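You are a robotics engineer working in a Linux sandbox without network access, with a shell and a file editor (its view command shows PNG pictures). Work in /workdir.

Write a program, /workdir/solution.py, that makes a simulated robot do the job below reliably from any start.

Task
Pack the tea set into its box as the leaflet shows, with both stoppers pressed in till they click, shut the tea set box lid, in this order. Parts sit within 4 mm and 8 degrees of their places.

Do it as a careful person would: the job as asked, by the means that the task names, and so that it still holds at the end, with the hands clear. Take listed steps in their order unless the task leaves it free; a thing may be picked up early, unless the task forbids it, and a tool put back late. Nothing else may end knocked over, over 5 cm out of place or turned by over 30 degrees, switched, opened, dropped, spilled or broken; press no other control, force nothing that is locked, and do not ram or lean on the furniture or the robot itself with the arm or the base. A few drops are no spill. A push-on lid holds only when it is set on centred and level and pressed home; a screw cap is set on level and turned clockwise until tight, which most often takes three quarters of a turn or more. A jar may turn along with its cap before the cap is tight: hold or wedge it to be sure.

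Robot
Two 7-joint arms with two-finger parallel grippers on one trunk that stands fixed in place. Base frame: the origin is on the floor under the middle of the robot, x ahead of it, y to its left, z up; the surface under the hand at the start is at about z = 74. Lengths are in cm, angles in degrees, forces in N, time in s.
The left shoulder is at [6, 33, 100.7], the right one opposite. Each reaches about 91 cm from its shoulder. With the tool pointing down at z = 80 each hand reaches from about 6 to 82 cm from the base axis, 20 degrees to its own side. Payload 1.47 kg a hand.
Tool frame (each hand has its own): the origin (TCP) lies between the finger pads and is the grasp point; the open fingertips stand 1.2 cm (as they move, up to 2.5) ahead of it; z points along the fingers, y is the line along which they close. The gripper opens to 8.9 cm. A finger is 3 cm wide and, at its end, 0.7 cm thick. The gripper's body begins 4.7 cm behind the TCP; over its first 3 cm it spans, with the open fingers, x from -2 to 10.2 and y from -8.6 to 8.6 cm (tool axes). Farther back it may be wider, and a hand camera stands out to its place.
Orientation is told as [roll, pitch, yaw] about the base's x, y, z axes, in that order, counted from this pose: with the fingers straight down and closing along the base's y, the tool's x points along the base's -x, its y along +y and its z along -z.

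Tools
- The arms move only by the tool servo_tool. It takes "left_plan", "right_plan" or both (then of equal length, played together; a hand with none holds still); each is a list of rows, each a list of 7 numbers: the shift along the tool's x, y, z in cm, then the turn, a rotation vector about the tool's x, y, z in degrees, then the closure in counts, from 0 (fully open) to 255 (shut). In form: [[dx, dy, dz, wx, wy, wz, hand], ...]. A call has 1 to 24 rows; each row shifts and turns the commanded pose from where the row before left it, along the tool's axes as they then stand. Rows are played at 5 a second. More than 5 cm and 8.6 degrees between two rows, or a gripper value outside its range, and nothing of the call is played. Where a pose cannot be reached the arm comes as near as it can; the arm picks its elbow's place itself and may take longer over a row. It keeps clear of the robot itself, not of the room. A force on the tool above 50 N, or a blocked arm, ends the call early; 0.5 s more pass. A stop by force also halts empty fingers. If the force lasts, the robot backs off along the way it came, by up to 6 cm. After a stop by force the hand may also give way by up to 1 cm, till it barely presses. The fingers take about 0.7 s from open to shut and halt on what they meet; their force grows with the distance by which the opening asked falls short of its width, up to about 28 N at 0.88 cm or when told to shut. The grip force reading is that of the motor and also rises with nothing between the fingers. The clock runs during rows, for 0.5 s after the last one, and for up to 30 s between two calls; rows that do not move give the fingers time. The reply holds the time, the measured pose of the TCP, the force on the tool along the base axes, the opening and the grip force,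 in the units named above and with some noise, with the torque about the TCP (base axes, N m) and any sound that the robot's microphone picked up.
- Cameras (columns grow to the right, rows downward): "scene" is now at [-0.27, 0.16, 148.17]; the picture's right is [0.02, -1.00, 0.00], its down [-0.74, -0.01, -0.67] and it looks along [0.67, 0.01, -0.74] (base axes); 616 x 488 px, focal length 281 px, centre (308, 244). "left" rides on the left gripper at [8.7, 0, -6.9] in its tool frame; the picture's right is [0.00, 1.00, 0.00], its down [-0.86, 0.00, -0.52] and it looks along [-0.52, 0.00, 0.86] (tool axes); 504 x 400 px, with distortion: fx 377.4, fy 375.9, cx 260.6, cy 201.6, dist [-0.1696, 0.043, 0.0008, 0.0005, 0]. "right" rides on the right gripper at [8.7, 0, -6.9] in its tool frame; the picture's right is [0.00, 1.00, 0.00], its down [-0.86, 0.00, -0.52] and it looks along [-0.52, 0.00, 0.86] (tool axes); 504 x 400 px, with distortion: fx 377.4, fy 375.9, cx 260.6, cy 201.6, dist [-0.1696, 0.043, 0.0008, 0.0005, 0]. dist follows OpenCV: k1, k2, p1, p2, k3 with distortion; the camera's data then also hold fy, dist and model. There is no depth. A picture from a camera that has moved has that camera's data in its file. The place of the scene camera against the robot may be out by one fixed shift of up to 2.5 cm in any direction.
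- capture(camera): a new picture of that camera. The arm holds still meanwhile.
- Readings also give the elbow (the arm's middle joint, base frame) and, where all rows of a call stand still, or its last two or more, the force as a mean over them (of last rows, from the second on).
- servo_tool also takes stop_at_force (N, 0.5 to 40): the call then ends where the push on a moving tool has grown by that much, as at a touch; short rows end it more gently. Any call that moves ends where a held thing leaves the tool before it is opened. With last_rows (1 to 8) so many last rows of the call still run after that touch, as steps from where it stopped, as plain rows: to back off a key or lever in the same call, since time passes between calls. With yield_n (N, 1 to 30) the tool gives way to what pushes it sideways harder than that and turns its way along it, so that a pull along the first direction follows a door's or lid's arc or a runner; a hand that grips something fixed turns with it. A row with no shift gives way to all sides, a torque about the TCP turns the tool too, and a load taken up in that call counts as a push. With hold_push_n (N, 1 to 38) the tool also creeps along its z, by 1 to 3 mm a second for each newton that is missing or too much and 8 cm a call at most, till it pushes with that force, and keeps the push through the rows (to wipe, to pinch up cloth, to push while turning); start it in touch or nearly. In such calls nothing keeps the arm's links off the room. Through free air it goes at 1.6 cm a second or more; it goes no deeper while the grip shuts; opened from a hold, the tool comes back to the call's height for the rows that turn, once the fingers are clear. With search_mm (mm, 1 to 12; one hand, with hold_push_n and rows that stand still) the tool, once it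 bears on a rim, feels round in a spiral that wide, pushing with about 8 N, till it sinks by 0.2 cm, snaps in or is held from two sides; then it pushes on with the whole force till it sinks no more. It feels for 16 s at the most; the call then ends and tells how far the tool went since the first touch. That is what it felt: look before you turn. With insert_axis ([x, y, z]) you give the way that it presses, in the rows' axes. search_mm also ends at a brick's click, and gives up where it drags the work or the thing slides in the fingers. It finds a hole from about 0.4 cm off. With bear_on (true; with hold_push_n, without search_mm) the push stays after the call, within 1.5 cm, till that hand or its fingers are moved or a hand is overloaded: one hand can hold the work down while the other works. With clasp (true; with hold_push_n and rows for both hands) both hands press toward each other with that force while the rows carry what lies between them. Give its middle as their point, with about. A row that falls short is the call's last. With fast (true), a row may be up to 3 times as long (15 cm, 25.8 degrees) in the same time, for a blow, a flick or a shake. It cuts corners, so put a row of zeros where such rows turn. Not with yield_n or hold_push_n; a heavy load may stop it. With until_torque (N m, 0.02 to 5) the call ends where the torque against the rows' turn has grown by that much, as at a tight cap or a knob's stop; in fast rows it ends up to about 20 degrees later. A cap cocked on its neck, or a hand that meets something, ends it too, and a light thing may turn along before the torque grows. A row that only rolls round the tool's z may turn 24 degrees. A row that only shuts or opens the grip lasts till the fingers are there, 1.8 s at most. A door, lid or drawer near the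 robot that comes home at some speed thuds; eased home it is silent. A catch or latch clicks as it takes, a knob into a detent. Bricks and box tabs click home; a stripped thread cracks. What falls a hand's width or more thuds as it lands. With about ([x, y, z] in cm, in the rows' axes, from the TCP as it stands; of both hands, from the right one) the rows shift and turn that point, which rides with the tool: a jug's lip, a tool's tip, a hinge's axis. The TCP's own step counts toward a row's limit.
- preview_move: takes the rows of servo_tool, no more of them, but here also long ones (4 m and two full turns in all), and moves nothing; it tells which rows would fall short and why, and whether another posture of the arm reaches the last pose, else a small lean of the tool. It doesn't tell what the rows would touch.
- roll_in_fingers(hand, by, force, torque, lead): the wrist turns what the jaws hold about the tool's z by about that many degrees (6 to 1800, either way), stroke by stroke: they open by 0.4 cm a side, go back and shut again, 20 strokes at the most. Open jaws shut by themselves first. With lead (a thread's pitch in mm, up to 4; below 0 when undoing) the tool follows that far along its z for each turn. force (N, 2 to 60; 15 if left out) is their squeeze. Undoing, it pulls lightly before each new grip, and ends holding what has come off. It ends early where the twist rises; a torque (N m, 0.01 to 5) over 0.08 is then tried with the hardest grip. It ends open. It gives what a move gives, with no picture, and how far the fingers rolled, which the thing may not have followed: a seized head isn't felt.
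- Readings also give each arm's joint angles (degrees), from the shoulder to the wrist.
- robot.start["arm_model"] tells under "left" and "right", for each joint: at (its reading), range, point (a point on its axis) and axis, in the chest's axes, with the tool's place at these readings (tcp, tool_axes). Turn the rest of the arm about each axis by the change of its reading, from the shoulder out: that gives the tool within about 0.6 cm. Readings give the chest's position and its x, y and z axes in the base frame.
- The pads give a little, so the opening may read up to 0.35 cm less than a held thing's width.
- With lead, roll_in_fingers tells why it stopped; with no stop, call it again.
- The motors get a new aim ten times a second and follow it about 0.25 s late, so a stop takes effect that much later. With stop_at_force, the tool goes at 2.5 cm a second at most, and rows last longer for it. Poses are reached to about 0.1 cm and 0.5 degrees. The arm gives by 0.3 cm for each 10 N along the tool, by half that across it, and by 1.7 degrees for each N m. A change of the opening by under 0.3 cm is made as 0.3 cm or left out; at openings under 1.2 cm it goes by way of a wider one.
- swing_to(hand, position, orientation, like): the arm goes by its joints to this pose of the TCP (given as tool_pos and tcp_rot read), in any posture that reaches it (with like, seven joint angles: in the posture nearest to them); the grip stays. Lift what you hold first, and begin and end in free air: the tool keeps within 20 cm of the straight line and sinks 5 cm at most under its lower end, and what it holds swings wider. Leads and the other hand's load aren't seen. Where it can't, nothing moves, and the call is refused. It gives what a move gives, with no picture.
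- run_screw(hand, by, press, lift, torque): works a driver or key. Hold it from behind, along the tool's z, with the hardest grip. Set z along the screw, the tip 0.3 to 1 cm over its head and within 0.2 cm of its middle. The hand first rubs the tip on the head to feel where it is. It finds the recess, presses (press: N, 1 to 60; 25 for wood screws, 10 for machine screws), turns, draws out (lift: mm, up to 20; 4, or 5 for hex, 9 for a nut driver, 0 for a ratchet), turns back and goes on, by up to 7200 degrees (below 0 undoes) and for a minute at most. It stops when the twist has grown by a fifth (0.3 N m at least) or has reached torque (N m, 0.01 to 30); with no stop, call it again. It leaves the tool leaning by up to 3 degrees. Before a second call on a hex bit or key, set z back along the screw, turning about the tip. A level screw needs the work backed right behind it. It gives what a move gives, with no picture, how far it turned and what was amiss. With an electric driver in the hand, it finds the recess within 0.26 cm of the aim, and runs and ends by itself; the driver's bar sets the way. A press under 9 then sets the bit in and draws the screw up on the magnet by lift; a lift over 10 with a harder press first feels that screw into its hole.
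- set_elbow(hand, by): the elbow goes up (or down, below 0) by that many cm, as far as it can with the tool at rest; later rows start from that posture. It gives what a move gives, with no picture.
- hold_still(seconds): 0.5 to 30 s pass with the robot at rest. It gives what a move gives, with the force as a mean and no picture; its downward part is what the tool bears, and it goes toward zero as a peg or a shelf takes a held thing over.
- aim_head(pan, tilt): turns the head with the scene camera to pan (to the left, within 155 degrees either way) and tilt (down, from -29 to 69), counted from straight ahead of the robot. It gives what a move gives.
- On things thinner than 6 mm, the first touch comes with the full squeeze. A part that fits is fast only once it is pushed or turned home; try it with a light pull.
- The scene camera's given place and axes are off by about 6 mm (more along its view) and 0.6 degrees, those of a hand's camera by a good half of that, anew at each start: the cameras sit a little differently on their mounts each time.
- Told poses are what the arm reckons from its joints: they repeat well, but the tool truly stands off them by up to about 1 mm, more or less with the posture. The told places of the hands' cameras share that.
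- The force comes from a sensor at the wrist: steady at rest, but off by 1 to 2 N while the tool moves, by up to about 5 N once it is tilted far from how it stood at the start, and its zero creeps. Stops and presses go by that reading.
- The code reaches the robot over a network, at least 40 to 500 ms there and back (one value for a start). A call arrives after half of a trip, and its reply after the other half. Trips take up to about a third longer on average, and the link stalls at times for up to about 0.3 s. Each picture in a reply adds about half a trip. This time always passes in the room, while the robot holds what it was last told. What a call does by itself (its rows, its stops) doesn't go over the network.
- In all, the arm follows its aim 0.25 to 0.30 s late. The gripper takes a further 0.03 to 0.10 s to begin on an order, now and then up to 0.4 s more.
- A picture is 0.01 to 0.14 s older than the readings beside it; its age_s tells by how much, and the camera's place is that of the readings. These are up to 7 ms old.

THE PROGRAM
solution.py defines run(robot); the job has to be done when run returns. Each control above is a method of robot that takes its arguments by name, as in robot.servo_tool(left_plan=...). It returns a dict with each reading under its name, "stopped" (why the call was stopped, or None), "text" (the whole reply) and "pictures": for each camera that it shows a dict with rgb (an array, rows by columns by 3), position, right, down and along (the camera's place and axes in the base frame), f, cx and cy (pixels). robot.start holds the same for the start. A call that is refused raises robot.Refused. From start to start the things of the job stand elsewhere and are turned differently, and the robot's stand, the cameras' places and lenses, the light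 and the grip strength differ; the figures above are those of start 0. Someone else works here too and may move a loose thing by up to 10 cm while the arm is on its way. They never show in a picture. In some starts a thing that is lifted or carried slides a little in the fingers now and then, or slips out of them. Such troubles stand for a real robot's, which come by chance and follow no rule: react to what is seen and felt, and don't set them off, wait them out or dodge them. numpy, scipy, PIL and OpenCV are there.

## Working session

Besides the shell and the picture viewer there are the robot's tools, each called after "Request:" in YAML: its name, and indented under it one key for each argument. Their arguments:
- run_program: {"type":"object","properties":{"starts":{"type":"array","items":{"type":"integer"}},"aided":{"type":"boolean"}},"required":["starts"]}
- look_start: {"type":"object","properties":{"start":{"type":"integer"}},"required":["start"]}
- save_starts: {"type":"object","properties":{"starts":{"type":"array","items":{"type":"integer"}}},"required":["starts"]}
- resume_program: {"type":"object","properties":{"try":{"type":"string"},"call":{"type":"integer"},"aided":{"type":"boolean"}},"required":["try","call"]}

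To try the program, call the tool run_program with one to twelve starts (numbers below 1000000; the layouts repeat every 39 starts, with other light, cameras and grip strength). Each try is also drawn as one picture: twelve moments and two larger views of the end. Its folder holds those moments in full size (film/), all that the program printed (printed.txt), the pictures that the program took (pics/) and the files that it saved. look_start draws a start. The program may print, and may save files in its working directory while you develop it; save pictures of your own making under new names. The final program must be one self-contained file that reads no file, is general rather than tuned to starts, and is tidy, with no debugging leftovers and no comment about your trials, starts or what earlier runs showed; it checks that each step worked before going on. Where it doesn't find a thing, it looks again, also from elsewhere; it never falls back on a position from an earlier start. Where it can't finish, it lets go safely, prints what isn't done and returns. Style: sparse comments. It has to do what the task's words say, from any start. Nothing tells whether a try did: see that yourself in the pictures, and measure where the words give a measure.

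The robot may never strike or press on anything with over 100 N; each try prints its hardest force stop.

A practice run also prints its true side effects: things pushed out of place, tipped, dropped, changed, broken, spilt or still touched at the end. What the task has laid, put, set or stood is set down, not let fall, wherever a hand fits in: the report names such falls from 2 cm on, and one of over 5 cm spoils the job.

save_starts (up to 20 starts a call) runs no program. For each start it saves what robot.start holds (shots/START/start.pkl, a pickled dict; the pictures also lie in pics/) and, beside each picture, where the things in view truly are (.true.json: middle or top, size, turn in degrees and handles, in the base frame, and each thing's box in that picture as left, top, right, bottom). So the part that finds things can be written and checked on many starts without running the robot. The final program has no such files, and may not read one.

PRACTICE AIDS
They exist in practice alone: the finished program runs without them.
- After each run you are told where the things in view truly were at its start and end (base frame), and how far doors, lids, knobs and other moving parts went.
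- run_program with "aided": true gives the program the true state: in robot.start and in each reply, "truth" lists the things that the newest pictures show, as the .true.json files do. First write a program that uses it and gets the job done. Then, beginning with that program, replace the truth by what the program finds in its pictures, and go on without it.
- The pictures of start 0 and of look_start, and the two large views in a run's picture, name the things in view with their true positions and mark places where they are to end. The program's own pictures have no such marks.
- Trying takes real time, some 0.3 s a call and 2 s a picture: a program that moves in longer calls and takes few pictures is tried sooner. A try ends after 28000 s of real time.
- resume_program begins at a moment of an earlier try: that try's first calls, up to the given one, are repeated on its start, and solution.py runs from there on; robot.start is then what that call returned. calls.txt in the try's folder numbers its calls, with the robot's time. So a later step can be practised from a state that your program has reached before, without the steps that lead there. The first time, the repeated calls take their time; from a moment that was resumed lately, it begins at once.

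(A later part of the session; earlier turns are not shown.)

View /workdir/dev/v.png

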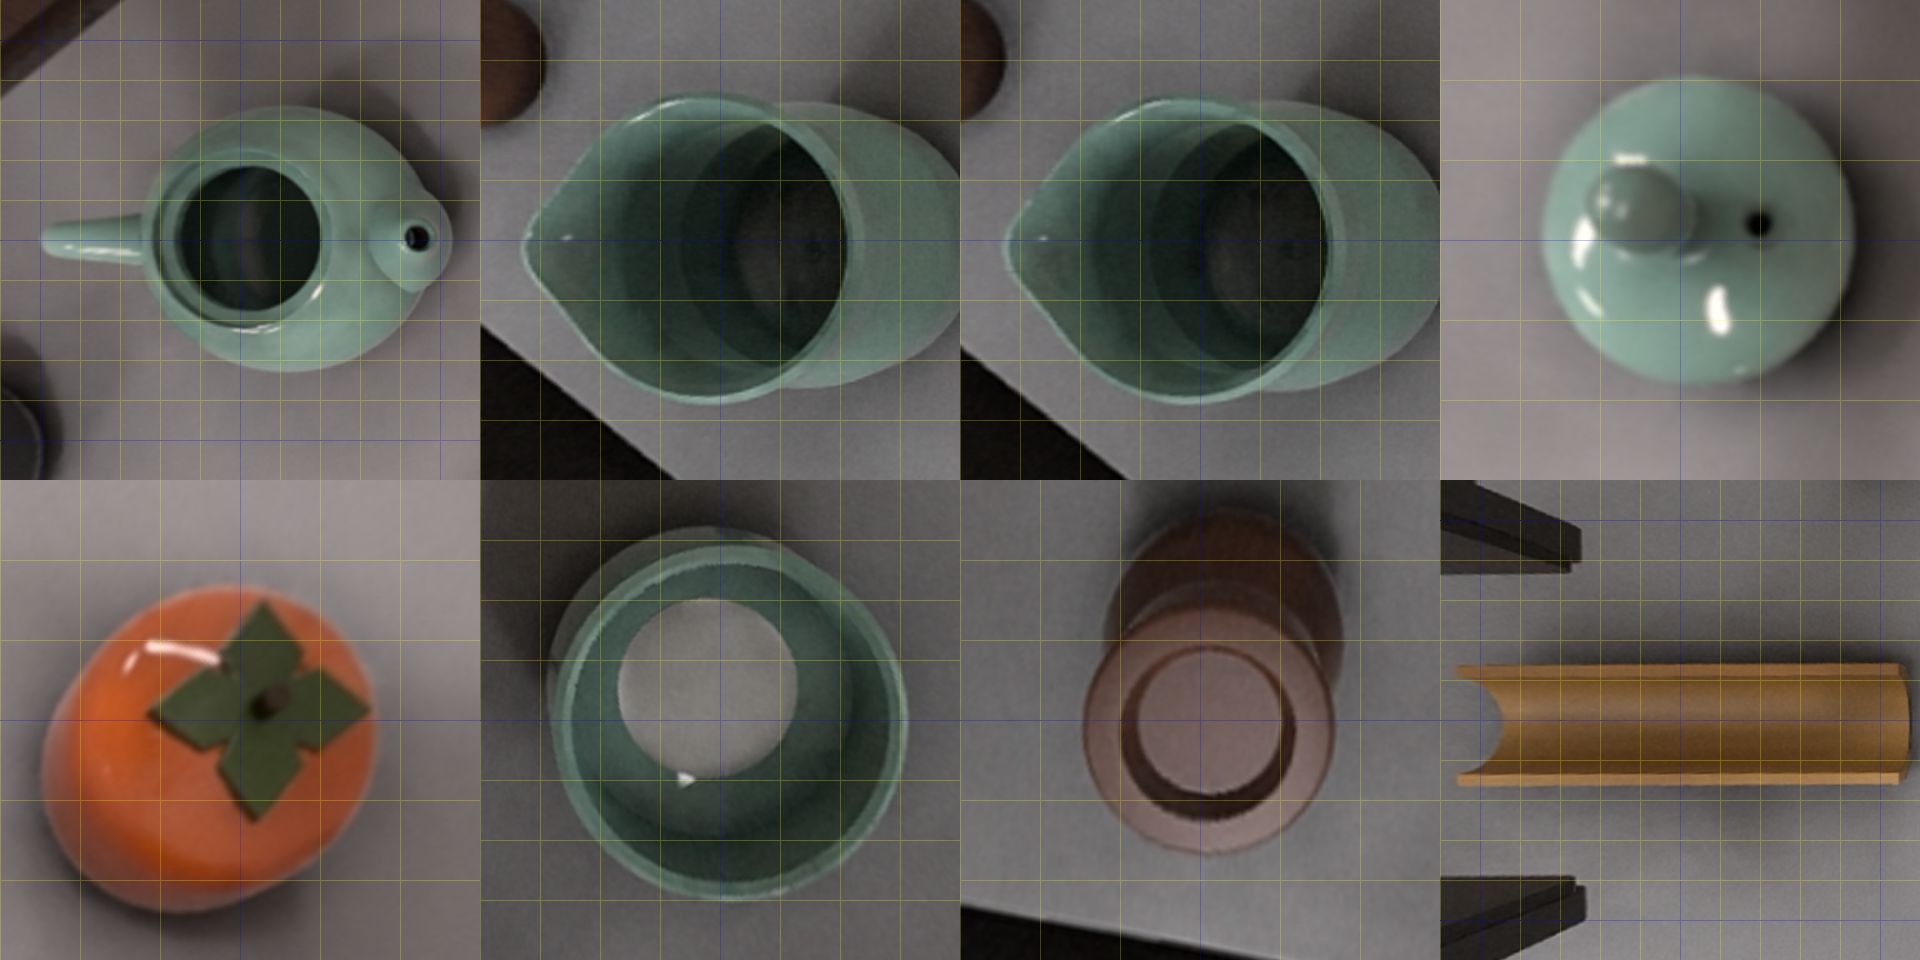

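```bash
mkdir -p /workdir/src; cd /workdir/src; cat > a_models.py <<'E'
"""Pack the tea set into its box as the leaflet shows, then shut the lid.

Units are cm, degrees and N. A tool state is (x, y, z, heading, tilt): the TCP, the compass
direction of the hand's camera side, and how far the fingers swing up toward that side.
"""
import itertools
from dataclasses import dataclass, field

import cv2
import numpy as np
from scipy import ndimage
from scipy.optimize import minimize
from scipy.sparse.csgraph import dijkstra
from scipy.spatial.transform import Rotation

TABLE = 74.0
UP = np.array([0.0, 0.0, 1.0])
DOWN = np.diag([-1.0, 1.0, -1.0])
SIDES = {'left': 1, 'right': -1}


# ---------------------------------------------------------------- geometry

def sin(a):
    return np.sin(np.radians(a))


def cos(a):
    return np.cos(np.radians(a))


def wrap(a, period=360):
    return (a + period / 2) % period - period / 2


def bearing(v):
    return np.degrees(np.arctan2(v[..., 1], v[..., 0]))


def norm(v):
    return np.linalg.norm(v, axis=-1)


def grid(*axes):
    return np.stack(np.meshgrid(*axes, indexing='ij'), -1).reshape(-1, len(axes)).astype(float)


def frame(position=(0, 0, 0), turn=(0, 0, 0)):
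    """4x4 transform from a position and a rotation vector, or a turn about z."""
    T = np.eye(4)
    T[:3, 3] = position
    T[:3, :3] = cv2.Rodrigues(np.radians(UP * turn if np.isscalar(turn) else np.array(turn, float)))[0]
    return T


def apply(T, points):
    return np.asarray(points, float) @ np.swapaxes(T[..., :3, :3], -1, -2) + (
        T[:3, 3] if T.ndim == 2 else T[:, None, :3, 3])


def inverse(T):
    return np.linalg.inv(T)


def yaw_of(T):
    return float(bearing(T[:2, 0]))


def lean_of(T):
    return float(np.degrees(np.arccos(np.clip(T[2, 2], -1, 1))))


def tool_frame(state):
    state = np.asarray(state, float)
    ch, sh, ct, st = cos(state[..., 3]), sin(state[..., 3]), cos(state[..., 4]), sin(state[..., 4])
    T = np.zeros(state.shape[:-1] + (4, 4))
    T[..., :3, 0] = np.stack([ch * ct, sh * ct, st], -1)
    T[..., :3, 1] = np.stack([sh, -ch, 0 * sh], -1)
    T[..., :3, 2] = np.stack([ch * st, sh * st, -ct], -1)
    T[..., :3, 3] = state[..., :3]
    T[..., 3, 3] = 1
    return T


def shifted(state, by):
    out = np.array(state, float)
    out[..., :3] += by
    return out


def backed_off(state, distance):
    return shifted(state, -distance * tool_frame(state)[..., :3, 2])


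def between(a, b, step, turn):
    """States after a up to b, no farther apart than step and turn."""
    d = np.subtract(b, a)
    n = int(np.ceil(max(norm(d[:3]) / step, norm(d[3:]) / turn, 1e-6)))
    return a + np.arange(1, n + 1)[:, None] / n * d


def circle(r, z, n=32, centre=(0, 0)):
    a = np.arange(n) * 360 / n
    return np.c_[centre[0] + r * cos(a), centre[1] + r * sin(a), np.full(n, z)]


def outline(corners, step=None, closed=True):
    """Edge samples (point, tangent) along a polygon whose inside lies to its left."""
    corners = np.array(corners, float)
    if step is None:
        tangent = np.roll(corners, -1, 0) - np.roll(corners, 1, 0) if closed else np.gradient(corners, axis=0)
        return np.stack([corners, tangent / norm(tangent)[:, None]], 1)
    ends = zip(corners, np.roll(corners, -1, 0) if closed else corners[1:])
    return np.array([(a + (b - a) * (i + 0.5) / n, (b - a) / norm(b - a)) for a, b in ends
                     for n in [int(np.ceil(norm(b - a) / step))] for i in range(n)])


def rectangle(x0, x1, y0, y1, z):
    return np.array([(x0, y0, z), (x1, y0, z), (x1, y1, z), (x0, y1, z)], float)


def cuboid(T, x, y, z):
    """A convex solid as six planes (normal, offset)."""
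    normals = np.r_[T[:3, :3].T, -T[:3, :3].T]
    return np.c_[normals, normals @ T[:3, 3] + [x[1], y[1], z[1], -x[0], -y[0], -z[0]]]


# ---------------------------------------------------------------- the things

# Tints are log(green / red) and log(green / blue), counted from the table's.
TINTS = {'celadon': (0.21, 0.07), 'orange': (-0.58, 0.48), 'clay': (-0.27, 0.12),
         'bamboo': (-0.26, 0.48), 'black': (-0.02, -0.01), 'white': (-0.03, 0.06)}
NO_EDGES = np.zeros((0, 2, 3))


@dataclass(eq=False)
class Kind:
    name: str
    colour: str
    profile: list               # (radius, height) from the foot up
    width: float                # between the pads
    tips: float                 # height of the fingertips over the foot
    contact: float              # height at which the pads bear
    rings: list = ()            # (radius, height) of edges inside the silhouette
    marks: np.ndarray = None    # edges that show how it is turned
    period: int = 0             # turn after which it looks the same, 0 if round
    askew: tuple = None         # allowed headings of the grip against its x axis
    lobes: list = ()            # (x, radius, foot, top) of what stands out from the body
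    cloud: np.ndarray = None

    def __post_init__(self):
        self.r, self.z = np.array(self.profile, float).T
        self.radius, self.height = self.r.max(), self.z.max()
        self.round = self.cloud is None
        if self.round:
            self.cloud = np.vstack([circle(r, z, 56) for r, z in self.profile])
        self.inner = np.concatenate([NO_EDGES] + [outline(circle(r, z)) for r, z in self.rings])
        self.marks = NO_EDGES if self.marks is None else self.marks


def pot_marks():
    handle = [(-3.7, 0.45, 3.6), (-5.0, 0.42, 3.2), (-5.4, 0, 2.8), (-5.0, -0.42, 3.2), (-3.7, -0.45, 3.6)]
    return np.r_[outline(handle, 0.25, False), outline(circle(0.32, 4.4, 10, (4.5, 0)))]


def pitcher_marks():
    a = np.linspace(-60, 60, 41)
    r = 2.55 + 0.53 * np.clip(1.04 - np.hypot(a, 5) / 42, 0, 1) ** 1.5
    return outline(np.c_[-r * cos(a), -r * sin(a), np.full(41, 5.2)], closed=False)


def pet_marks():
    corners = [(1.38, 0, 2.4), (0.72, 0.52, 2.45), (0.52, 0.72, 2.45)]
    return outline(np.vstack([apply(frame(turn=a), corners) for a in range(0, 360, 90)]), 0.3)


def caddy(colour):
    return Kind(f'{colour} caddy', colour, [(1.9, 0), (2.5, 0.6), (2.75, 1.1), (2.75, 3.2), (2.6, 3.7),
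                                            (2.0, 4.5), (1.95, 5.0)], 5.45, 2.7, 3.1, [(1.6, 5.0)])


def stopper(colour):
    return Kind(f'{colour} stopper', colour, [(1.3, 0), (1.55, 0.9), (2.05, 0.95), (2.05, 2.0), (1.9, 2.2)],
                4.05, 1.05, 1.8)


POT = Kind('pot', 'celadon', [(1.9, 0), (2.6, 0.45), (3.2, 1.15), (3.55, 1.9), (3.62, 2.5), (3.35, 3.4),
                              (2.8, 4.15), (2.1, 4.8)], 7.2, 2.3, 2.55, [(1.75, 4.6)], pot_marks(), 360,
           (0, 15, -15, 30, -30, 180, 165, -165, 150, -150), [(-4.6, 0.9, 1.2, 4.0), (4.0, 1.0, 2.0, 4.6)])
PITCHER = Kind('pitcher', 'celadon', [(1.7, 0), (2.4, 0.5), (2.85, 1.2), (2.9, 1.8), (2.8, 2.6), (2.52, 4.2),
                                      (2.55, 5.2)], 5.2, 4.2, 4.9, [(2.45, 5.2)], pitcher_marks(), 360,
               (0, 20, -20, 40, -40, 180, 160, -160, 140, -140))
STRAINER = Kind('strainer', 'celadon', [(1.8, 0), (1.98, 0.95), (2.92, 1.0), (2.95, 2.4)], 5.9, 1.2, 2.0,
                [(2.7, 2.4), (1.7, 0.3)])
POT_LID = Kind('pot lid', 'celadon', [(1.55, 0), (1.6, 0.65), (1.95, 0.7), (2.0, 0.9), (1.7, 1.2), (0.4, 1.5),
                                      (0.55, 2.15), (0.4, 2.55), (0.1, 2.7)], 1.15, 1.6, 2.15, (),
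               outline(circle(0.17, 1.4, 8, (0.85, 0))), 360)
CUP = Kind('cup', 'celadon', [(1.4, 0), (2.0, 0.7), (2.35, 1.5), (2.42, 2.4), (2.55, 2.75), (2.5, 2.9)],
           5.05, 1.95, 2.7, [(2.25, 2.85)])
PET = Kind('tea pet', 'orange', [(1.3, 0), (1.85, 0.45), (2.05, 0.9), (2.05, 1.6), (1.8, 2.1), (1.1, 2.45)],
           4.0, 1.05, 1.45, (), pet_marks(), 90)
REST = Kind('lid rest', 'clay', [(1.55, 0), (1.7, 0.3), (1.7, 0.9), (1.4, 1.6), (1.55, 2.6)], 3.1, 1.4, 2.3,
            [(1.1, 2.6)])
SCOOP = Kind('scoop', 'bamboo', [(1.5, 0), (1.5, 1.5)], 3.0, 0.65, 1.25, period=180, askew=(0, 180),
             lobes=[(x, 1.7, 0, 1.5) for x in (-4.4, -2.2, 2.2, 4.4)],
             cloud=np.array([(x, 1.5 * cos(a), 1.5 - 1.5 * sin(a)) for x in (-5.5, 5.5) for a in range(0, 181, 15)]))
WHITE_CADDY, BLACK_CADDY = caddy('white'), caddy('black')
WHITE_STOPPER, BLACK_STOPPER = stopper('white'), stopper('black')

# The box: origin on the table under its middle, y toward the hinge.
HALF_X, HALF_Y, RIM, FOAM = 18.2, 11.2, 3.7, 3.38
LID_DEPTH, LID_OPEN, TAB_WIDTH = 4.5, 108, 3.2


@dataclass(eq=False)
class Seat:
    kind: Kind
    at: tuple                   # of the part's foot, in the box or on its host
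    radius: float = 0           # of the pocket
    host: Kind = None


SEATS = [Seat(WHITE_CADDY, (13.7, 6, 0.8), 2.865), Seat(BLACK_CADDY, (-13.7, 6, 0.8), 2.865),
         Seat(PITCHER, (6.1, 6, 0.8), 3.03), Seat(POT, (-3, 6, 0.8), 3.785),
         Seat(WHITE_STOPPER, (0, 0, 4.2), host=WHITE_CADDY), Seat(BLACK_STOPPER, (0, 0, 4.2), host=BLACK_CADDY),
         Seat(STRAINER, (0, 0, 4.2), host=PITCHER), Seat(POT_LID, (0, 0, 4.15), host=POT),
         Seat(REST, (12, -0.9, 2.2), 1.82), Seat(SCOOP, (0.5, -1.3, 2.8)), Seat(PET, (-12, -0.9, 2.2), 2.16),
         *[Seat(CUP, (5.85 * (i - 2.5), -7.1, 1.9), 2.48) for i in range(6)]]
KINDS = list(dict.fromkeys(seat.kind for seat in SEATS))


def box_edges():
    pockets = np.concatenate([outline(circle(s.radius, FOAM, 40, s.at)) for s in SEATS if s.radius])
    slot = (np.abs(pockets[:, 0, 0] + 3) < 4) & (np.abs(pockets[:, 0, 1] - 6) < 1.5)
    border = rectangle(0.35 - HALF_X, HALF_X - 0.35, 0.35 - HALF_Y, HALF_Y - 0.35, FOAM)
    return np.r_[pockets[~slot], outline(rectangle(-5.14, 6.14, -2.94, 0.34, FOAM), 0.4),
                 outline([(-6.9, 7.05, FOAM), (-9.1, 7.05, FOAM), (-9.1, 4.95, FOAM), (-6.9, 4.95, FOAM)], 0.4, False)]


BOX_EDGES = box_edges()


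def lid_frame(box, angle):
    """Origin on the hinge, y away from it along the lid, z out through the lid's top."""
    return box @ frame((0, HALF_Y, RIM), (-angle, 0, 0)) @ frame(turn=180)


@dataclass(eq=False)
class Part:
    kind: Kind
    pose: np.ndarray
    votes: dict = field(default_factory=dict)
    weight: float = 0           # how well its place was seen
    turn_weight: float = 0      # how well its turn was seen
    seat: Seat = None

    @property
    def at(self):
        return self.pose[:3, 3]
E
cat > b_arm.py <<'E'


# ---------------------------------------------------------------- the arms

OPEN = 8.88
CAMERA = np.array([[0, -0.856, -0.517, 8.7], [1, 0, 0, 0], [0, -0.517, 0.856, -6.9], [0, 0, 0, 1]])


def tip_ahead(opening):
    return float(np.interp(opening, [0, 1.88, 3.68, 5.4, 7.2, OPEN], [2.45, 2.52, 2.45, 2.21, 1.8, 1.21]))


def finger_balls(opening):
    """Balls (x, y, z, radius) that fill both fingers, in the tool frame."""
    y, tip = opening / 2, tip_ahead(opening)
    elbow = np.array([np.interp(opening, [0, 3.7, OPEN], [4.0, 5.6, 7.4]), tip - 7.6])
    knuckle = np.array([y + 1.2, tip - 4.7])
    balls = [(x, y + 0.35, tip - h, 0.38) for x in (-1.25, 0, 1.25) for h in (0.35, 1.3, 2.4, 3.6)]
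    balls += [(x, y + 0.85, tip - h, 0.42) for x in (-0.5, 0.5) for h in (1.25, 2.2, 3.2)]
    balls += [(x, *knuckle, 1.0) for x in (-0.6, 0.6)]
    balls += [(0, *(knuckle + elbow) / 2, 1.5), (0, *elbow, 1.7)]
    return np.r_[balls, np.multiply(balls, [1, -1, 1, 1])]


BODY_BALLS = np.array([(0.2, y, -7.2, 3.1) for y in (-2.6, 0, 2.6)] +
                      [(0, y, z, 4.0) for y in (-1.4, 1.4) for z in (-10.5, -13.5)] +
                      [(0, 0, z, 4.9) for z in (-17, -21, -25)] +
                      [(-4.6, 0, -9.3, 2.4), (-4.6, 0, -11.2, 2.4), (9.2, 0, -8.5, 2.5), (6.3, 0, -10.5, 1.6)])


class Chain:
    """Kinematics of one arm, solved for the posture with the elbow up."""

    def __init__(self, start, side):
        model = start['arm_model'][side]
        chest = frame(start['chest position'])
        chest[:3, :3] = np.transpose(start['chest axes'])
        self.rest, self.range = np.radians(model['at']), np.radians(model['range'])
        self.points = apply(chest, model['point'])
        self.axes = np.array(model['axis']) @ chest[:3, :3].T
        self.axes /= norm(self.axes)[:, None]
        self.cross = np.array([np.cross(np.eye(3), a) for a in self.axes])
        self.tcp = apply(chest, model['tcp'])
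        self.tool = Rotation.from_matrix(chest[:3, :3] @ np.transpose(model['tool_axes'])).as_matrix()
        self.shoulder = self.points[0]

    def forward(self, q):
        turn = (q - self.rest)[..., None, None]
        steps = np.eye(3) + np.sin(turn) * self.cross + (1 - np.cos(turn)) * (self.cross @ self.cross)
        R, t = np.tile(np.eye(3), (len(q), 1, 1)), np.zeros((len(q), 3))
        points, axes = np.empty((2, len(q), 7, 3))
        for i in range(7):
            points[:, i], axes[:, i] = R @ self.points[i] + t, R @ self.axes[i]
            R = R @ steps[:, i]
            t = points[:, i] - R @ self.points[i]
        return R @ self.tcp + t, R @ self.tool, points, axes

    def azimuth(self, states):
        wrist = backed_off(states, 24.7)[..., :3] - self.shoulder
        return np.degrees(np.arctan2(wrist[..., 1], np.maximum(wrist[..., 0], 3)))

    def unwound(self, states):
        """The same states, with the heading that the last joint can reach without a full turn."""
        states, azimuth = np.array(states, float), self.azimuth(states)
        states[..., 3] = azimuth + wrap(states[..., 3] - azimuth)
        return states

    def guess(self, states, T):
        upper, fore, offset = 29.77, 35.12, 7.6
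        azimuth = self.azimuth(states)
        wrist = T[:, :3, 3] - 24.7 * T[:, :3, 2] - self.shoulder
        lean = np.arctan2(T[:, 0, 2] * cos(azimuth) + T[:, 1, 2] * sin(azimuth), -T[:, 2, 2])
        out, up = norm(wrist[:, :2]) - offset * np.cos(lean), wrist[:, 2] - offset * np.sin(lean)
        d = np.clip(np.hypot(out, up), 14, 64)
        q = np.zeros((len(T), 7))
        q[:, 0] = np.radians(azimuth) * self.axes[0, 2]
        q[:, 1] = np.arctan2(out, up) - np.arccos((upper**2 + d**2 - fore**2) / (2 * upper * d)) - 0.177
        q[:, 3] = np.pi + 0.4 - np.arccos((upper**2 + fore**2 - d**2) / (2 * upper * fore))
        q[:, 5] = np.pi - lean - q[:, 1] - q[:, 3]
        q[:, 6] = np.radians(azimuth - states[:, 3]) * np.sign(self.axes[6] @ self.tool[:, 2])
        return q

    def solve(self, states):
        """Joint angles for the states, and whether each is well within the arm's range."""
        T = tool_frame(states)
        q = self.guess(states, T)
        for _ in range(10):
            tcp, R, points, axes = self.forward(q)
            error = np.c_[(T[:, :3, 3] - tcp) / 30,
                          Rotation.from_matrix(T[:, :3, :3] @ R.transpose(0, 2, 1)).as_rotvec()]
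            if np.abs(error).max() < 1e-3:
                break
            J = np.concatenate([np.cross(axes, tcp[:, None] - points) / 30, axes], 2)
            J[:, 2] = 0
            step = np.linalg.solve(J @ J.transpose(0, 2, 1) + 5e-4 * np.eye(7), J @ error[..., None])[..., 0]
            q += step * np.minimum(1, 0.5 / (np.abs(step).max(1, keepdims=True) + 1e-9))
        inside = (q > self.range[:, 0] + 0.12) & (q < self.range[:, 1] - 0.12)
        return q, (norm(error) < 0.005) & inside.all(1) & (q[:, 3] > 0.62)

    def balls(self, q):
        """Balls along the upper arm, forearm and wrist."""
        points = self.forward(q)[2]
        share = np.linspace(0, 1, 8)[:, None]
        centres = np.concatenate([points[:, None, 1] + share[3:] * (points[:, None, 3] - points[:, None, 1]),
                                  points[:, None, 3] + share[1:] * (points[:, None, 5] - points[:, None, 3])], 1)
        return centres, np.full(centres.shape[1], 6.5)
E
cd ../dev; python3 - <<'E'
import pickle,numpy as np
np.set_printoptions(precision=2,suppress=True,linewidth=170)
exec(open('../src/a_models.py').read()+open('../src/b_arm.py').read())
st=pickle.load(open('/workdir/shots/0/start.pkl','rb'))
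import time
for side in SIDES:
    c=Chain(st,side);sg=SIDES[side]
    S=np.array([[60,20*sg,80,0,0],[60,20*sg,80,90,0],[86,35*sg,77,0,30],[40,10,110,-30,20],[88,12*sg,100,0,70],[70,0,80,90,45]],float)
    t=time.time();q,ok=c.solve(S);print(time.time()-t);print(np.c_[np.degrees(q),ok,np.degrees(c.guess(S,tool_frame(S)))[:,6]])
print(np.degrees(c.range).T);q,_=c.solve(np.array([[66,-33,80,0,0.]]));print(c.forward(q)[2][0],c.forward(q)[3][0])
p=st['pictures']['left'];R=Rotation.from_euler('xyz',st['left_tcp_rot'],degrees=True).as_matrix()@DOWN
print(R.T@np.array([p['right'],p['down'],p['along']]).T,R.T@(np.array(p['position'])-st['left_tool_pos']),{k:v for k,v in p.items() if k!='rgb'})
E
```

```text
0.003157377243041992
[[ 13.55  28.5    0.   107.53   0.    43.97  13.54   1.    13.54]
 [ 13.54  28.5    0.   107.54   0.    43.96 103.53   1.   103.54]
 [ -1.49  65.08   0.    60.63   1.82  24.3   -2.96   1.    -1.69]
 [ 34.93 -28.92   0.   128.87  -1.94  60.13   5.59   1.     5.13]
 [ 26.58  58.94   0.    47.2  107.18 -19.89 -99.44   0.    19.66]
 [ 38.74  68.67   0.    41.98 -27.6   99.18 133.41   0.   128.26]]
0.0027925968170166016
[[  13.54   28.47    0.    107.56   -0.     43.97   13.54    1.     13.54]
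 [  13.53   28.48    0.    107.55   -0.     43.97  -76.47    1.    -76.46]
 [  -1.51   65.04    0.     60.71    1.82   24.26   -2.96    1.     -1.69]
 [  60.35   13.46    0.     80.61  -20.04   86.29   91.73    1.     90.53]
 [  26.52   58.84    0.     47.07  108.43  -19.84 -100.77    0.     19.66]
 [  16.86   55.35    0.     70.77   56.36   54.37 -108.      1.    -76.36]]
[[-175. -116. -175.   -3. -175.  -95. -175.]
 [ 175.  118.  175.  181.  175.  178.  175.]]
[[  6.   -33.   100.7 ]
 [  6.   -33.   100.7 ]
 [ 23.22 -33.   124.41]
 [ 27.47 -33.01 121.32]
 [ 58.39 -33.   104.67]
 [ 58.39 -33.   104.67]
 [ 65.99 -33.    94.97]] [[ 0.    0.    1.  ]
 [ 0.    1.    0.  ]
 [ 0.59 -0.    0.81]
 [-0.    1.    0.  ]
 [ 0.75  0.   -0.66]
 [-0.    1.   -0.  ]
 [-0.    0.   -1.  ]]
[[ 0.   -0.86 -0.52]
 [ 1.    0.    0.  ]
 [-0.   -0.52  0.86]] [ 8.67 -0.13 -6.86] {'position': array([ 24.21,  21.14, 123.86]), 'right': array([-0.,  1.,  0.]), 'down': array([0.86, 0.  , 0.52]), 'along': array([ 0.52,  0.  , -0.86]), 'f': 377.4, 'cx': 260.6, 'cy': 201.6, 'fy': 375.9, 'dist': array([-0.17,  0.04,  0.  ,  0.  ,  0.  ]), 'model': 'radial', 'age_s': 0.018}
```

```bash
cd /workdir/src; cat > c_vision.py <<'E'


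# ---------------------------------------------------------------- seeing

class View:
    """One picture with its camera. tone holds two tints and the log of the brightness."""

    def __init__(self, picture, balance=(0, 0)):
        self.told = frame(picture['position'])
        self.told[:3, :3] = Rotation.from_matrix(
            np.transpose([picture['right'], picture['down'], picture['along']])).as_matrix()
        self.pose = self.told
        self.focal = np.array([picture['f'], picture.get('fy', picture['f'])])
        self.centre = np.array([picture['cx'], picture['cy']]) - 0.5
        self.dist = np.array(picture.get('dist', np.zeros(5)), float)
        rgb = cv2.GaussianBlur(picture['rgb'].astype(np.float32), (0, 0), 0.8) + 10
        red, green, blue = np.log(rgb).transpose(2, 0, 1)
        self.tone = np.dstack([green - red - balance[0], green - blue - balance[1],
                               np.log(rgb.mean(2))]).astype(np.float32)
        self.size = np.array(red.shape[::-1])
        self.covered = np.zeros(red.shape, np.float32)
        self.solids = []

    def mount(self, eye):
        self.pose = self.told @ frame(eye[:3], eye[3:6])

    @property
    def position(self):
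        return self.pose[:3, 3]

    def depth(self, points):
        return (points - self.position) @ self.pose[:3, 2]

    def scale(self, points):
        return self.focal[0] / np.maximum(self.depth(points), 1)

    def project(self, points):
        local = (points - self.position) @ self.pose[:3, :3]
        xy = local[..., :2] / np.maximum(local[..., 2:], 0.5)
        r2 = np.minimum((xy**2).sum(-1, keepdims=True), 2)
        k1, k2, p1, p2, k3 = self.dist
        skew = 2 * xy.prod(-1, keepdims=True) * [p1, p2] + (r2 + 2 * xy**2) * [p2, p1]
        return (xy * (1 + r2 * (k1 + r2 * (k2 + r2 * k3))) + skew) * self.focal + self.centre

    def point_at(self, pixels, z):
        xy = (np.reshape(pixels, (-1, 1, 2)) - self.centre) / self.focal
        xy = cv2.undistortPoints(xy, np.eye(3), self.dist)[:, 0]
        rays = np.c_[xy, np.ones(len(xy))] @ self.pose[:3, :3].T
        return self.position + rays * (z - self.position[2]) / np.minimum(rays[:, 2:], -0.05)

    def sample(self, pixels, image=None, outside=np.nan):
        image = self.tone if image is None else image
        flat = np.ascontiguousarray(pixels, np.float32).reshape(-1, 2)
        rows = np.resize(flat, (len(flat) // 256 + 1, 256, 2)).astype(np.float32)
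        values = cv2.remap(image, rows, None, cv2.INTER_LINEAR, borderValue=(outside,) * 4)
        return values.reshape((-1,) + image.shape[2:])[:len(flat)].reshape(pixels.shape[:-1] + image.shape[2:])

    def cover_balls(self, centres, radii):
        near = self.depth(centres) > radii + 0.5
        for pixel, r in zip(self.project(centres[near]), radii[near] * self.scale(centres[near])):
            cv2.circle(self.covered, tuple(pixel.astype(int).tolist()), int(r), 1, -1)

    def paint(self, points, image, value=1, grow=0):
        if self.depth(points).min() > 1:
            hull = cv2.convexHull(self.project(points).round().astype(np.int32))
            cv2.fillConvexPoly(image, hull, value)
            if grow:
                cv2.polylines(image, [hull], True, value, 2 * grow)

    def shows(self, points):
        return (self.sample(self.project(points), self.covered, 1) < 0.5) & in_sight(self.position, points, self.solids)


def in_sight(eye, points, solids):
    clear = np.ones(points.shape[:-1], bool)
    for planes in solids:
        start = points @ planes[:, :3].T - planes[:, 3]
        end = eye @ planes[:, :3].T - planes[:, 3]
        share = start / (start - end + 1e-9)
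        enter = np.where(start > 0, np.where(end > 0, 2, share), 0).max(-1)
        leave = np.where(end > 0, share, 1).min(-1)
        clear &= enter >= leave
    return clear


def step_size(difference):
    return norm(difference * [2.5, 2.0, 1.0])


def silhouette(view, kind, pose, n=56):
    """Edge samples of the part's outline as this view sees it, in the part's frame."""
    pixels = view.project(apply(pose, kind.cloud))
    hull = cv2.convexHull(pixels.astype(np.float32), clockwise=True, returnPoints=False)[:, 0]
    hull = np.r_[hull, hull[0]]
    run = np.r_[0, np.cumsum(norm(np.diff(pixels[hull], axis=0)))]
    at = (np.arange(n) + 0.5) * run[-1] / n
    i = np.searchsorted(run, at) - 1
    a, b = kind.cloud[hull[i]], kind.cloud[hull[i + 1]]
    points = a + (b - a) * ((at - run[i]) / (run[i + 1] - run[i]))[:, None]
    real = norm(points[:, :2]) < np.interp(points[:, 2], kind.z, kind.r) + 0.05 if kind.round else at > 0
    return np.stack([points, (b - a) / norm(b - a)[:, None]], 1)[real]


def on_screen(view, edges, pose):
    """Pixels and outward normals of edge samples, for one pose or a stack of them."""
    pixels = view.project(apply(pose, edges[:, 0]))
    along = view.project(apply(pose, edges[:, 0] + 0.01 * edges[:, 1])) - pixels
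    return pixels, along[..., ::-1] * [-1, 1] / (norm(along)[..., None] + 1e-9)


def contrast(view, pixels, normals, reach):
    return np.nan_to_num(step_size(view.sample(pixels - reach * normals) - view.sample(pixels + reach * normals)))


def find_edges(view, edges, pose, span, brighter_outside=False):
    """For each sample, where within span cm of it the picture has a step."""
    points = apply(pose, edges[:, 0])
    pixels, normals = on_screen(view, edges, pose)
    reach = max(2.0, span * float(np.median(view.scale(points))))
    offsets = np.arange(-np.ceil(2 * reach) - 3, np.ceil(2 * reach) + 4) / 2
    lines = view.sample(pixels[:, None] + normals[:, None] * offsets[:, None])
    change = lines[:, 4:] - lines[:, :-4]
    strength = np.nan_to_num(change[..., 2] if brighter_outside else step_size(change))
    offsets = offsets[2:-2]
    peak = (strength[:, 1:-1] >= strength[:, 2:]) & (strength[:, 1:-1] > strength[:, :-2])
    merit = peak * np.minimum(strength[:, 1:-1], 0.3) * np.exp(-0.7 * (offsets[1:-1] / reach)**2)
    best, rows = merit.argmax(1) + 1, np.arange(len(edges))
    before, top, after = (strength[rows, best + k] for k in (-1, 0, 1))
    offset = offsets[best] + 0.25 * (before - after) / np.minimum(before - 2 * top + after, -1e-6)
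    shown = view.shows(points)
    found = shown & (merit.max(1) > 0) & (top > 0.04)
    return edges[found, 0], (pixels + normals * offset[:, None])[found], normals[found], shown.sum()


def misfit(view, pose, found):
    points, pixels, normals, _ = found
    return ((view.project(apply(pose, points)) - pixels) * normals).sum(1)


def adjust(residuals, x, spread, softness):
    """Robust least squares; spread tells how far each unknown is expected to be from zero."""
    free = np.flatnonzero(spread)
    for _ in range(3):
        r = residuals(x)
        J = np.transpose([(residuals(x + 0.01 * np.eye(len(x))[i]) - r) / 0.01 for i in free])
        weighted = J.T / (1 + (r / softness)**2) / softness**2 / 4
        prior = np.asarray(spread, float)[free]**-2
        x = x.copy()
        x[free] -= np.linalg.solve(weighted @ J + np.diag(prior), weighted @ r + prior * x[free])
    return x


def fit(view, edges_at, pose, spread, spans, brighter_outside=False, axes=None):
    """Move a pose onto the picture's edges. Gives the pose and the share of edges that agree.

    spread holds three shifts and three turns, along the given axes or those of the pose.
    """
    basis = frame(pose[:3, 3])
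    basis[:3, :3] = (pose if axes is None else axes)[:3, :3]
    offset = inverse(basis) @ pose

    def moved(x):
        return basis @ frame(x[:3], x[3:]) @ offset

    x = np.zeros(6)
    for span in spans:
        found = find_edges(view, edges_at(moved(x)), moved(x), span, brighter_outside)
        if len(found[0]) < 8:
            return pose, 0.0
        softness = max(0.5, 0.25 * span * float(view.scale(moved(x)[:3, 3])))
        x = adjust(lambda y: misfit(view, moved(y), found), x, spread, softness)
    tolerance = max(0.9, 0.07 * float(view.scale(moved(x)[:3, 3])))
    return moved(x), float((np.abs(misfit(view, moved(x), found)) < tolerance).sum() / max(found[3], 16))


def fit_part(view, kind, pose, spread, spans, marks=False, axes=None):
    def edges_at(T):
        return np.r_[silhouette(view, kind, T), kind.marks if marks else NO_EDGES]
    return fit(view, edges_at, pose, spread, spans, axes=axes)


def turn_of(view, kind, pose):
    """The pose turned so that the part's marks lie on edges, and how clear a match that is."""
    turns = np.arange(0, kind.period, 2.0)
    poses = pose @ np.array([frame(turn=a) for a in turns])
    pixels, normals = on_screen(view, kind.marks, poses)
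    reach = max(1.2, 0.08 * float(view.scale(pose[:3, 3])))
    shown = view.shows(apply(poses, kind.marks[:, 0]))
    if kind is POT_LID:
        hole = view.sample(pixels.mean(1))[:, 2]
        around = view.sample(pixels + 1.5 * reach * normals)[..., 2]
        score = np.nan_to_num(np.sort(around, 1)[:, 1] - hole) * shown.all(1)
    else:
        score = (np.minimum(contrast(view, pixels, normals, reach) / 0.3, 1) * shown).mean(1)
    score = ndimage.gaussian_filter1d(score, 1, mode='wrap')
    best = score.argmax()
    rival = score[np.abs(wrap(turns - turns[best], kind.period)) > 20].max()
    return poses[best], float(score[best] - rival)


def tint_distance(tone, colour):
    return norm((tone[..., :2] - TINTS[colour]) * [1, 0.8])


def likeness(view, kind, pose):
    """From 0 to 1, how much the picture shows this kind at this pose, and the share of it in view."""
    edges = silhouette(view, kind, pose)
    pixels, normals = on_screen(view, edges, pose)
    shown = view.shows(apply(pose, edges[:, 0]))
    if shown.sum() < 12:
        return 0.0, 0.0
    pixels, normals, scale = pixels[shown], normals[shown], float(view.scale(pose[:3, 3]))
    reach = max(1.6, 0.1 * scale)
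    sharp = np.clip(contrast(view, pixels, normals, reach) / 0.16, 0, 1).mean()
    inside = view.sample(pixels[:, None] - normals[:, None] * np.array([0.3, 0.45, 0.6])[:, None] * scale)
    outside = view.sample(pixels + normals * max(3.5, 0.35 * scale))
    far = view.sample(pixels + normals * 1.3 * scale)
    inside, outside, far = (np.nan_to_num(t, nan=4.0) for t in (inside, outside, far))
    tinted = tint_distance(inside, kind.colour) < 0.075 + 0.3 * norm(np.array(TINTS[kind.colour]))
    lighter = inside[..., 2] - np.percentile(far[:, 2], 60)
    if kind.colour == 'black':
        tinted &= lighter < -0.2
    elif kind.colour == 'white':
        tinted &= (lighter > 0.1) | ((lighter > -0.25) & (inside[..., 1] - far[:, 1:2] > 0.03))
    bare = (norm(outside[:, :2]) < 0.1) & (np.abs(outside[:, 2] - far[:, 2]) < 0.4)
    score = sharp * min(1, tinted.mean() / 0.8) * min(1, bare.mean() / 0.8)
    if kind in (CUP, PITCHER, STRAINER):
        middle = np.nanmedian(view.sample(view.project(apply(pose, circle(0.7, 0.3, 12)))), 0)
        steep = view.position[2] - TABLE > 1.4 * norm((view.position - pose[:3, 3])[:2])
        if steep and (middle[0] < 0.07 and abs(middle[1]) < 0.08 and middle[2] > np.median(inside[..., 2])) != (kind is STRAINER):
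            score *= 0.7
    return float(score), float(shown.mean())


def blobs(view):
    """(colour, table point, direction) for each patch that could be a part."""
    tone = cv2.GaussianBlur(view.tone, (0, 0), 1.2)
    scale = float(view.scale(view.point_at(view.centre, TABLE)[0]))
    shrink = max(1.0, scale / 2)
    small = cv2.resize(np.clip(40 * tone[..., 2], 0, 255).astype(np.uint8), None, fx=1 / shrink, fy=1 / shrink)
    lighter = tone[..., 2] - cv2.resize(cv2.medianBlur(small, 25), tuple(view.size.tolist())) / 40
    nearest = np.argmin([tint_distance(tone, c) for c in list(TINTS)[:4]] + [norm(tone[..., :2])], 0)
    masks = {c: (nearest == i) & (tint_distance(tone, c) < 0.25) for i, c in enumerate(list(TINTS)[:4])}
    masks['black'] = (nearest == 4) & (lighter < -0.25)
    masks['white'] = (nearest == 4) & ((lighter > 0.14) | ((tone[..., 1] > 0.045) & (lighter > -0.1)))
    found = []
    for colour, mask in masks.items():
        mask = cv2.morphologyEx((mask & (view.covered == 0)).astype(np.uint8), cv2.MORPH_OPEN, np.ones((3, 3)))
        holes, count = ndimage.label(mask == 0)
        mask[(np.bincount(holes.ravel(), minlength=count + 1) < 16 * scale**2)[holes]] = 1
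        depth = cv2.GaussianBlur(cv2.distanceTransform(np.pad(mask, 1), cv2.DIST_L2, 5)[1:-1, 1:-1], (0, 0), 1.5)
        peaks = np.argwhere((depth == ndimage.maximum_filter(depth, int(2 * scale))) & (depth > 0.6 * scale)
                            & (depth < 6 * scale))
        labels, taken = ndimage.label(mask)[0], []
        for row, column in sorted(peaks.tolist(), key=lambda p: -depth[p[0], p[1]]):
            point, turn = view.point_at([column, row], TABLE + 1.8)[0], 0.0
            if colour == 'bamboo':
                patch = view.point_at(np.argwhere(labels == labels[row, column])[::5, ::-1], TABLE + 1)
                if len(patch) < 5 or norm(np.ptp(patch, axis=0)) > 18:
                    continue
                point, turn = patch.mean(0), bearing(np.linalg.eigh(np.cov(patch[:, :2].T))[1][:, 1])
            if view.shows(point[None])[0] and all(norm(point - other) > 2.5 for other in taken):
                taken.append(point)
                found.append((colour, point, turn))
    return found


def settle(view, kind, point, turn=0.0, reach=1.2):
    """The pose on the table near a point at which this kind fits best."""
    foot = view.point_at(view.project(point), TABLE + kind.height / 2)[0] * [1, 1, 0] + UP * TABLE
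    pose = frame(foot, turn)
    edges = silhouette(view, kind, pose, 32)
    poses = np.array([frame(shift) for shift in grid(*[np.linspace(-reach, reach, 11)] * 2, [0])]) @ pose
    pixels, normals = on_screen(view, edges, poses)
    width = max(2.0, 0.2 * float(view.scale(foot)))
    score = np.minimum(contrast(view, pixels, normals, width), 0.3) * view.shows(apply(pose, edges[:, 0]))
    spread = (1, 1, 0, 0, 0, 0 if kind.round else 10)
    return fit_part(view, kind, poses[score.sum(1).argmax()], spread, (0.4, 0.2, 0.15))


def detect(view):
    """Parts that stand on the table: for each, {kind: (score, pose)} and the share in view."""
    groups = []
    for colour, point, turn in blobs(view):
        options, share = {}, 0
        for kind in KINDS:
            if kind.colour == colour:
                pose, agree = settle(view, kind, point, turn)
                score, shown = likeness(view, kind, pose)
                if shown > 0.55 and score * agree > 0.3:
                    options[kind], share = (score * agree * min(1, shown / 0.8), pose), max(share, shown)
        if options:
            groups.append((options, share, max(options, key=lambda k: options[k][0])))
    kept = []
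    for options, share, kind in sorted(groups, key=lambda g: -g[0][g[2]][0] - 0.15 * g[2].radius):
        score, pose = options[kind]
        if score > 0.5 and all(norm((pose - o[k][1])[:2, 3]) > 0.85 * (kind.radius + k.radius) for o, _, k in kept):
            kept.append((options, share, kind))
    return kept
E
cat > d_world.py <<'E'


# ---------------------------------------------------------------- the room

def box_solids(box, angle):
    lid, length, wall = lid_frame(box, angle), 2 * HALF_Y, 0.45
    across, deep = (-HALF_X, HALF_X), (0, LID_DEPTH)
    return [cuboid(box, across, (-HALF_Y, HALF_Y), (0, FOAM - 0.02)),
            cuboid(lid, across, (0, length), (LID_DEPTH - wall, LID_DEPTH)),
            cuboid(lid, across, (0, wall), deep), cuboid(lid, across, (length - wall, length), deep),
            cuboid(lid, (-HALF_X, wall - HALF_X), (0, length), deep),
            cuboid(lid, (HALF_X - wall, HALF_X), (0, length), deep),
            cuboid(lid, (-1.6, 1.6), (length, length + 1.9), (0, 0.6))]
E
cd ../dev; cat > tdet.py <<'E'
import sys,time
from data import *
exec(''.join(open('../src/'+f).read() for f in ('a_models.py','b_arm.py','c_vision.py','d_world.py')))
np.set_printoptions(precision=2,suppress=True,linewidth=170)
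NAME={'pet':'tea pet','rest':'lid rest'}
def views(s):
    out,st=survey(s);box,P=parts(s);B=frame([*box['centre'][:2],74],box['yaw']);V=[];bal={}
    for tag,h,rd,pic,tr in sorted(out,key=lambda o:o[0]!='box'):
        if h=='scene': continue
        if h not in bal:
            v=View(pic);ring=apply(B,outline(rectangle(-22,22,-15,11,0),1)[:,0]);bal[h]=np.nanmedian(v.sample(v.project(ring)),0)[:2]
        v=View(pic,bal[h]);v.solids=box_solids(B,108)
        T=frame(rd[h+'_tool_pos']);T[:3,:3]=Rotation.from_euler('xyz',rd[h+'_tcp_rot'],degrees=True).as_matrix()@DOWN
        fb=finger_balls(rd[h+'_opening']);v.cover_balls(apply(T,fb[:,:3]),fb[:,3]+.45);v.rgb=pic['rgb'];v.tag=h+' '+tag;V.append(v)
    return V,[(NAME.get(k,k),t) for k,t in P],B
if __name__=='__main__':
  import collections
  SC=collections.defaultdict(list)
  for s in map(int,sys.argv[1:]) if sys.argv[1:] else STARTS:
    V,P,B=views(s);hit=collections.Counter();t0=time.time();bad=[]
    for i,v in enumerate(V):
        for opt,share,kind in detect(v):
            sc,pose=opt[kind];d=[np.hypot(*(pose[:2,3]-t['centre'][:2])) for k,t in P];j=int(np.argmin(d))
            if d[j]<1.5 and P[j][0]==kind.name:
                hit[j]+=1;row=[sc,max([o[0] for k,o in opt.items() if k is not kind]+[0]),d[j]]
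                if kind.period:
                    T,c=turn_of(v,kind,pose) if len(kind.marks) else (pose,1);e=abs(wrap(yaw_of(T)-P[j][1]['yaw'],kind.period));SC[kind.name+(' yaw ok' if e<10 else ' yaw bad')].append([c,e])
                SC[kind.name].append(row)
            else: bad.append('%d:%s%.2f@%.0f,%.0f%s'%(i,kind.name,sc,*pose[:2,3],'='+P[j][0] if d[j]<1.5 else ''))
    print(s,'%.1fs'%(time.time()-t0),'missed',[(P[j][0],P[j][1]['centre'][:2]) for j in range(len(P)) if not hit[j]],bad)
  for k,v in sorted(SC.items()): print('%-18s %3d'%(k,len(v)),*np.percentile(v,[5,50,95],axis=0).T)
E
python3 tdet.py
```

```text
0 4.1s missed [('black caddy', [83.7, 30.9]), ('pot lid', [77.7, 20.1])] ['4:white stopper0.88@57,-45', '5:white stopper0.68@57,-46']
7 5.8s missed [('tea pet', [45.5, 43.6])] ['0:white stopper0.56@53,-20', '1:black caddy0.58@50,33', '2:black stopper0.83@38,37', '5:white stopper0.79@52,-20', '6:white stopper0.66@53,-20', '7:white stopper0.89@52,-19', '7:black stopper0.58@36,37']
27 6.2s missed [('tea pet', [24.7, 49.0]), ('pitcher', [68.4, 7.3]), ('cup', [61.8, 21.7])] ['7:black stopper0.52@71,26']
8 4.7s missed [('black caddy', [47.4, 31.4]), ('black stopper', [50.4, 22.7]), ('pot', [56.9, 33.2]), ('cup', [30.0, 16.5]), ('tea pet', [30.6, 31.1])] ['2:black stopper0.59@49,31=black caddy']
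10 6.1s missed [('black caddy', [81.2, 39.2]), ('tea pet', [74.3, 22.4])] []
12 4.4s missed [('black caddy', [81.4, 8.8]), ('black stopper', [40.5, 33.7])] []
15 4.7s missed [('cup', [36.7, 8.9]), ('tea pet', [72.3, 30.3])] []
19 5.0s missed [('black caddy', [50.5, 37.5]), ('tea pet', [46.6, 44.7])] ['6:cup0.81@69,-27=strainer', '6:pot lid0.58@103,-28']
21 6.5s missed [] ['5:pitcher0.54@61,-27=strainer']
23 6.7s missed [('pitcher', [69.3, 11.7])] []
31 5.1s missed [('black stopper', [65.4, 36.3]), ('pitcher', [33.8, -5.5])] []
32 3.9s missed [('black caddy', [38.9, 48.1]), ('pot lid', [71.2, 25.5])] []
33 4.6s missed [('white stopper', [42.4, -51.3]), ('tea pet', [62.9, 24.6]), ('strainer', [81.6, -18.8])] ['2:black stopper0.54@22,21']
34 5.2s missed [('black caddy', [38.3, 52.5]), ('cup', [75.9, 27.4])] ['4:cup0.50@61,-31', '6:pot lid0.72@54,37', '6:cup0.51@75,26', '6:pot lid0.51@44,39=cup']
25 4.4s missed [('black caddy', [42.8, 14.6]), ('tea pet', [59.2, 40.0])] ['0:black caddy0.51@32,7', '1:cup0.56@63,-24=strainer', '2:black stopper0.50@22,21']
black caddy          8 [0.51 0.58 0.86] [0.   0.36 0.49] [0.12 0.37 1.26]
black stopper       17 [0.51 0.62 0.89] [0. 0. 0.] [0.11 0.42 0.92]
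cup                173 [0.53 0.91 1.  ] [0.   0.   0.36] [0.07 0.36 0.91]
lid rest            22 [0.56 0.85 1.  ] [0. 0. 0.] [0.18 0.37 0.64]
pitcher             19 [0.56 0.81 0.93] [0.29 0.45 0.55] [0.17 0.38 0.71]
pitcher yaw bad     13 [0.01 0.02 0.1 ] [ 43.8 123.  173.4]
pitcher yaw ok       6 [0.07 0.17 0.2 ] [0.25 1.   2.75]
pot                 20 [0.55 0.78 0.85] [0.   0.   0.39] [0.57 0.9  1.23]
pot lid             37 [0.73 1.   1.  ] [0.   0.   0.24] [0.12 0.4  0.77]
pot lid yaw bad     12 [0.   0.02 0.17] [ 13.1   55.   166.25]
pot lid yaw ok      25 [0.04 0.19 0.33] [0. 2. 6.]
pot yaw bad          4 [0.04 0.05 0.11] [ 38.75  68.5  164.55]
pot yaw ok          16 [0.08 0.21 0.27] [0.  1.5 5.5]
scoop               27 [0.58 0.81 0.93] [0. 0. 0.] [0.1  0.35 0.83]
scoop yaw ok        27 [1. 1. 1.] [0.03 0.3  1.02]
strainer            16 [0.63 0.99 1.  ] [0.23 0.5  0.66] [0.08 0.41 0.64]
tea pet             10 [0.55 0.63 0.78] [0. 0. 0.] [0.13 0.26 1.27]
tea pet yaw bad      2 [0. 0. 0.] [13. 13. 13.]
tea pet yaw ok       8 [0.03 0.07 0.11] [0.  0.5 2. ]
white caddy         26 [0.6  0.96 1.  ] [0.   0.   0.43] [0.12 0.44 0.8 ]
white stopper       22 [0.57 0.87 1.  ] [0. 0. 0.] [0.11 0.45 1.14]<string>:593: RuntimeWarning: All-NaN slice encountered
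```

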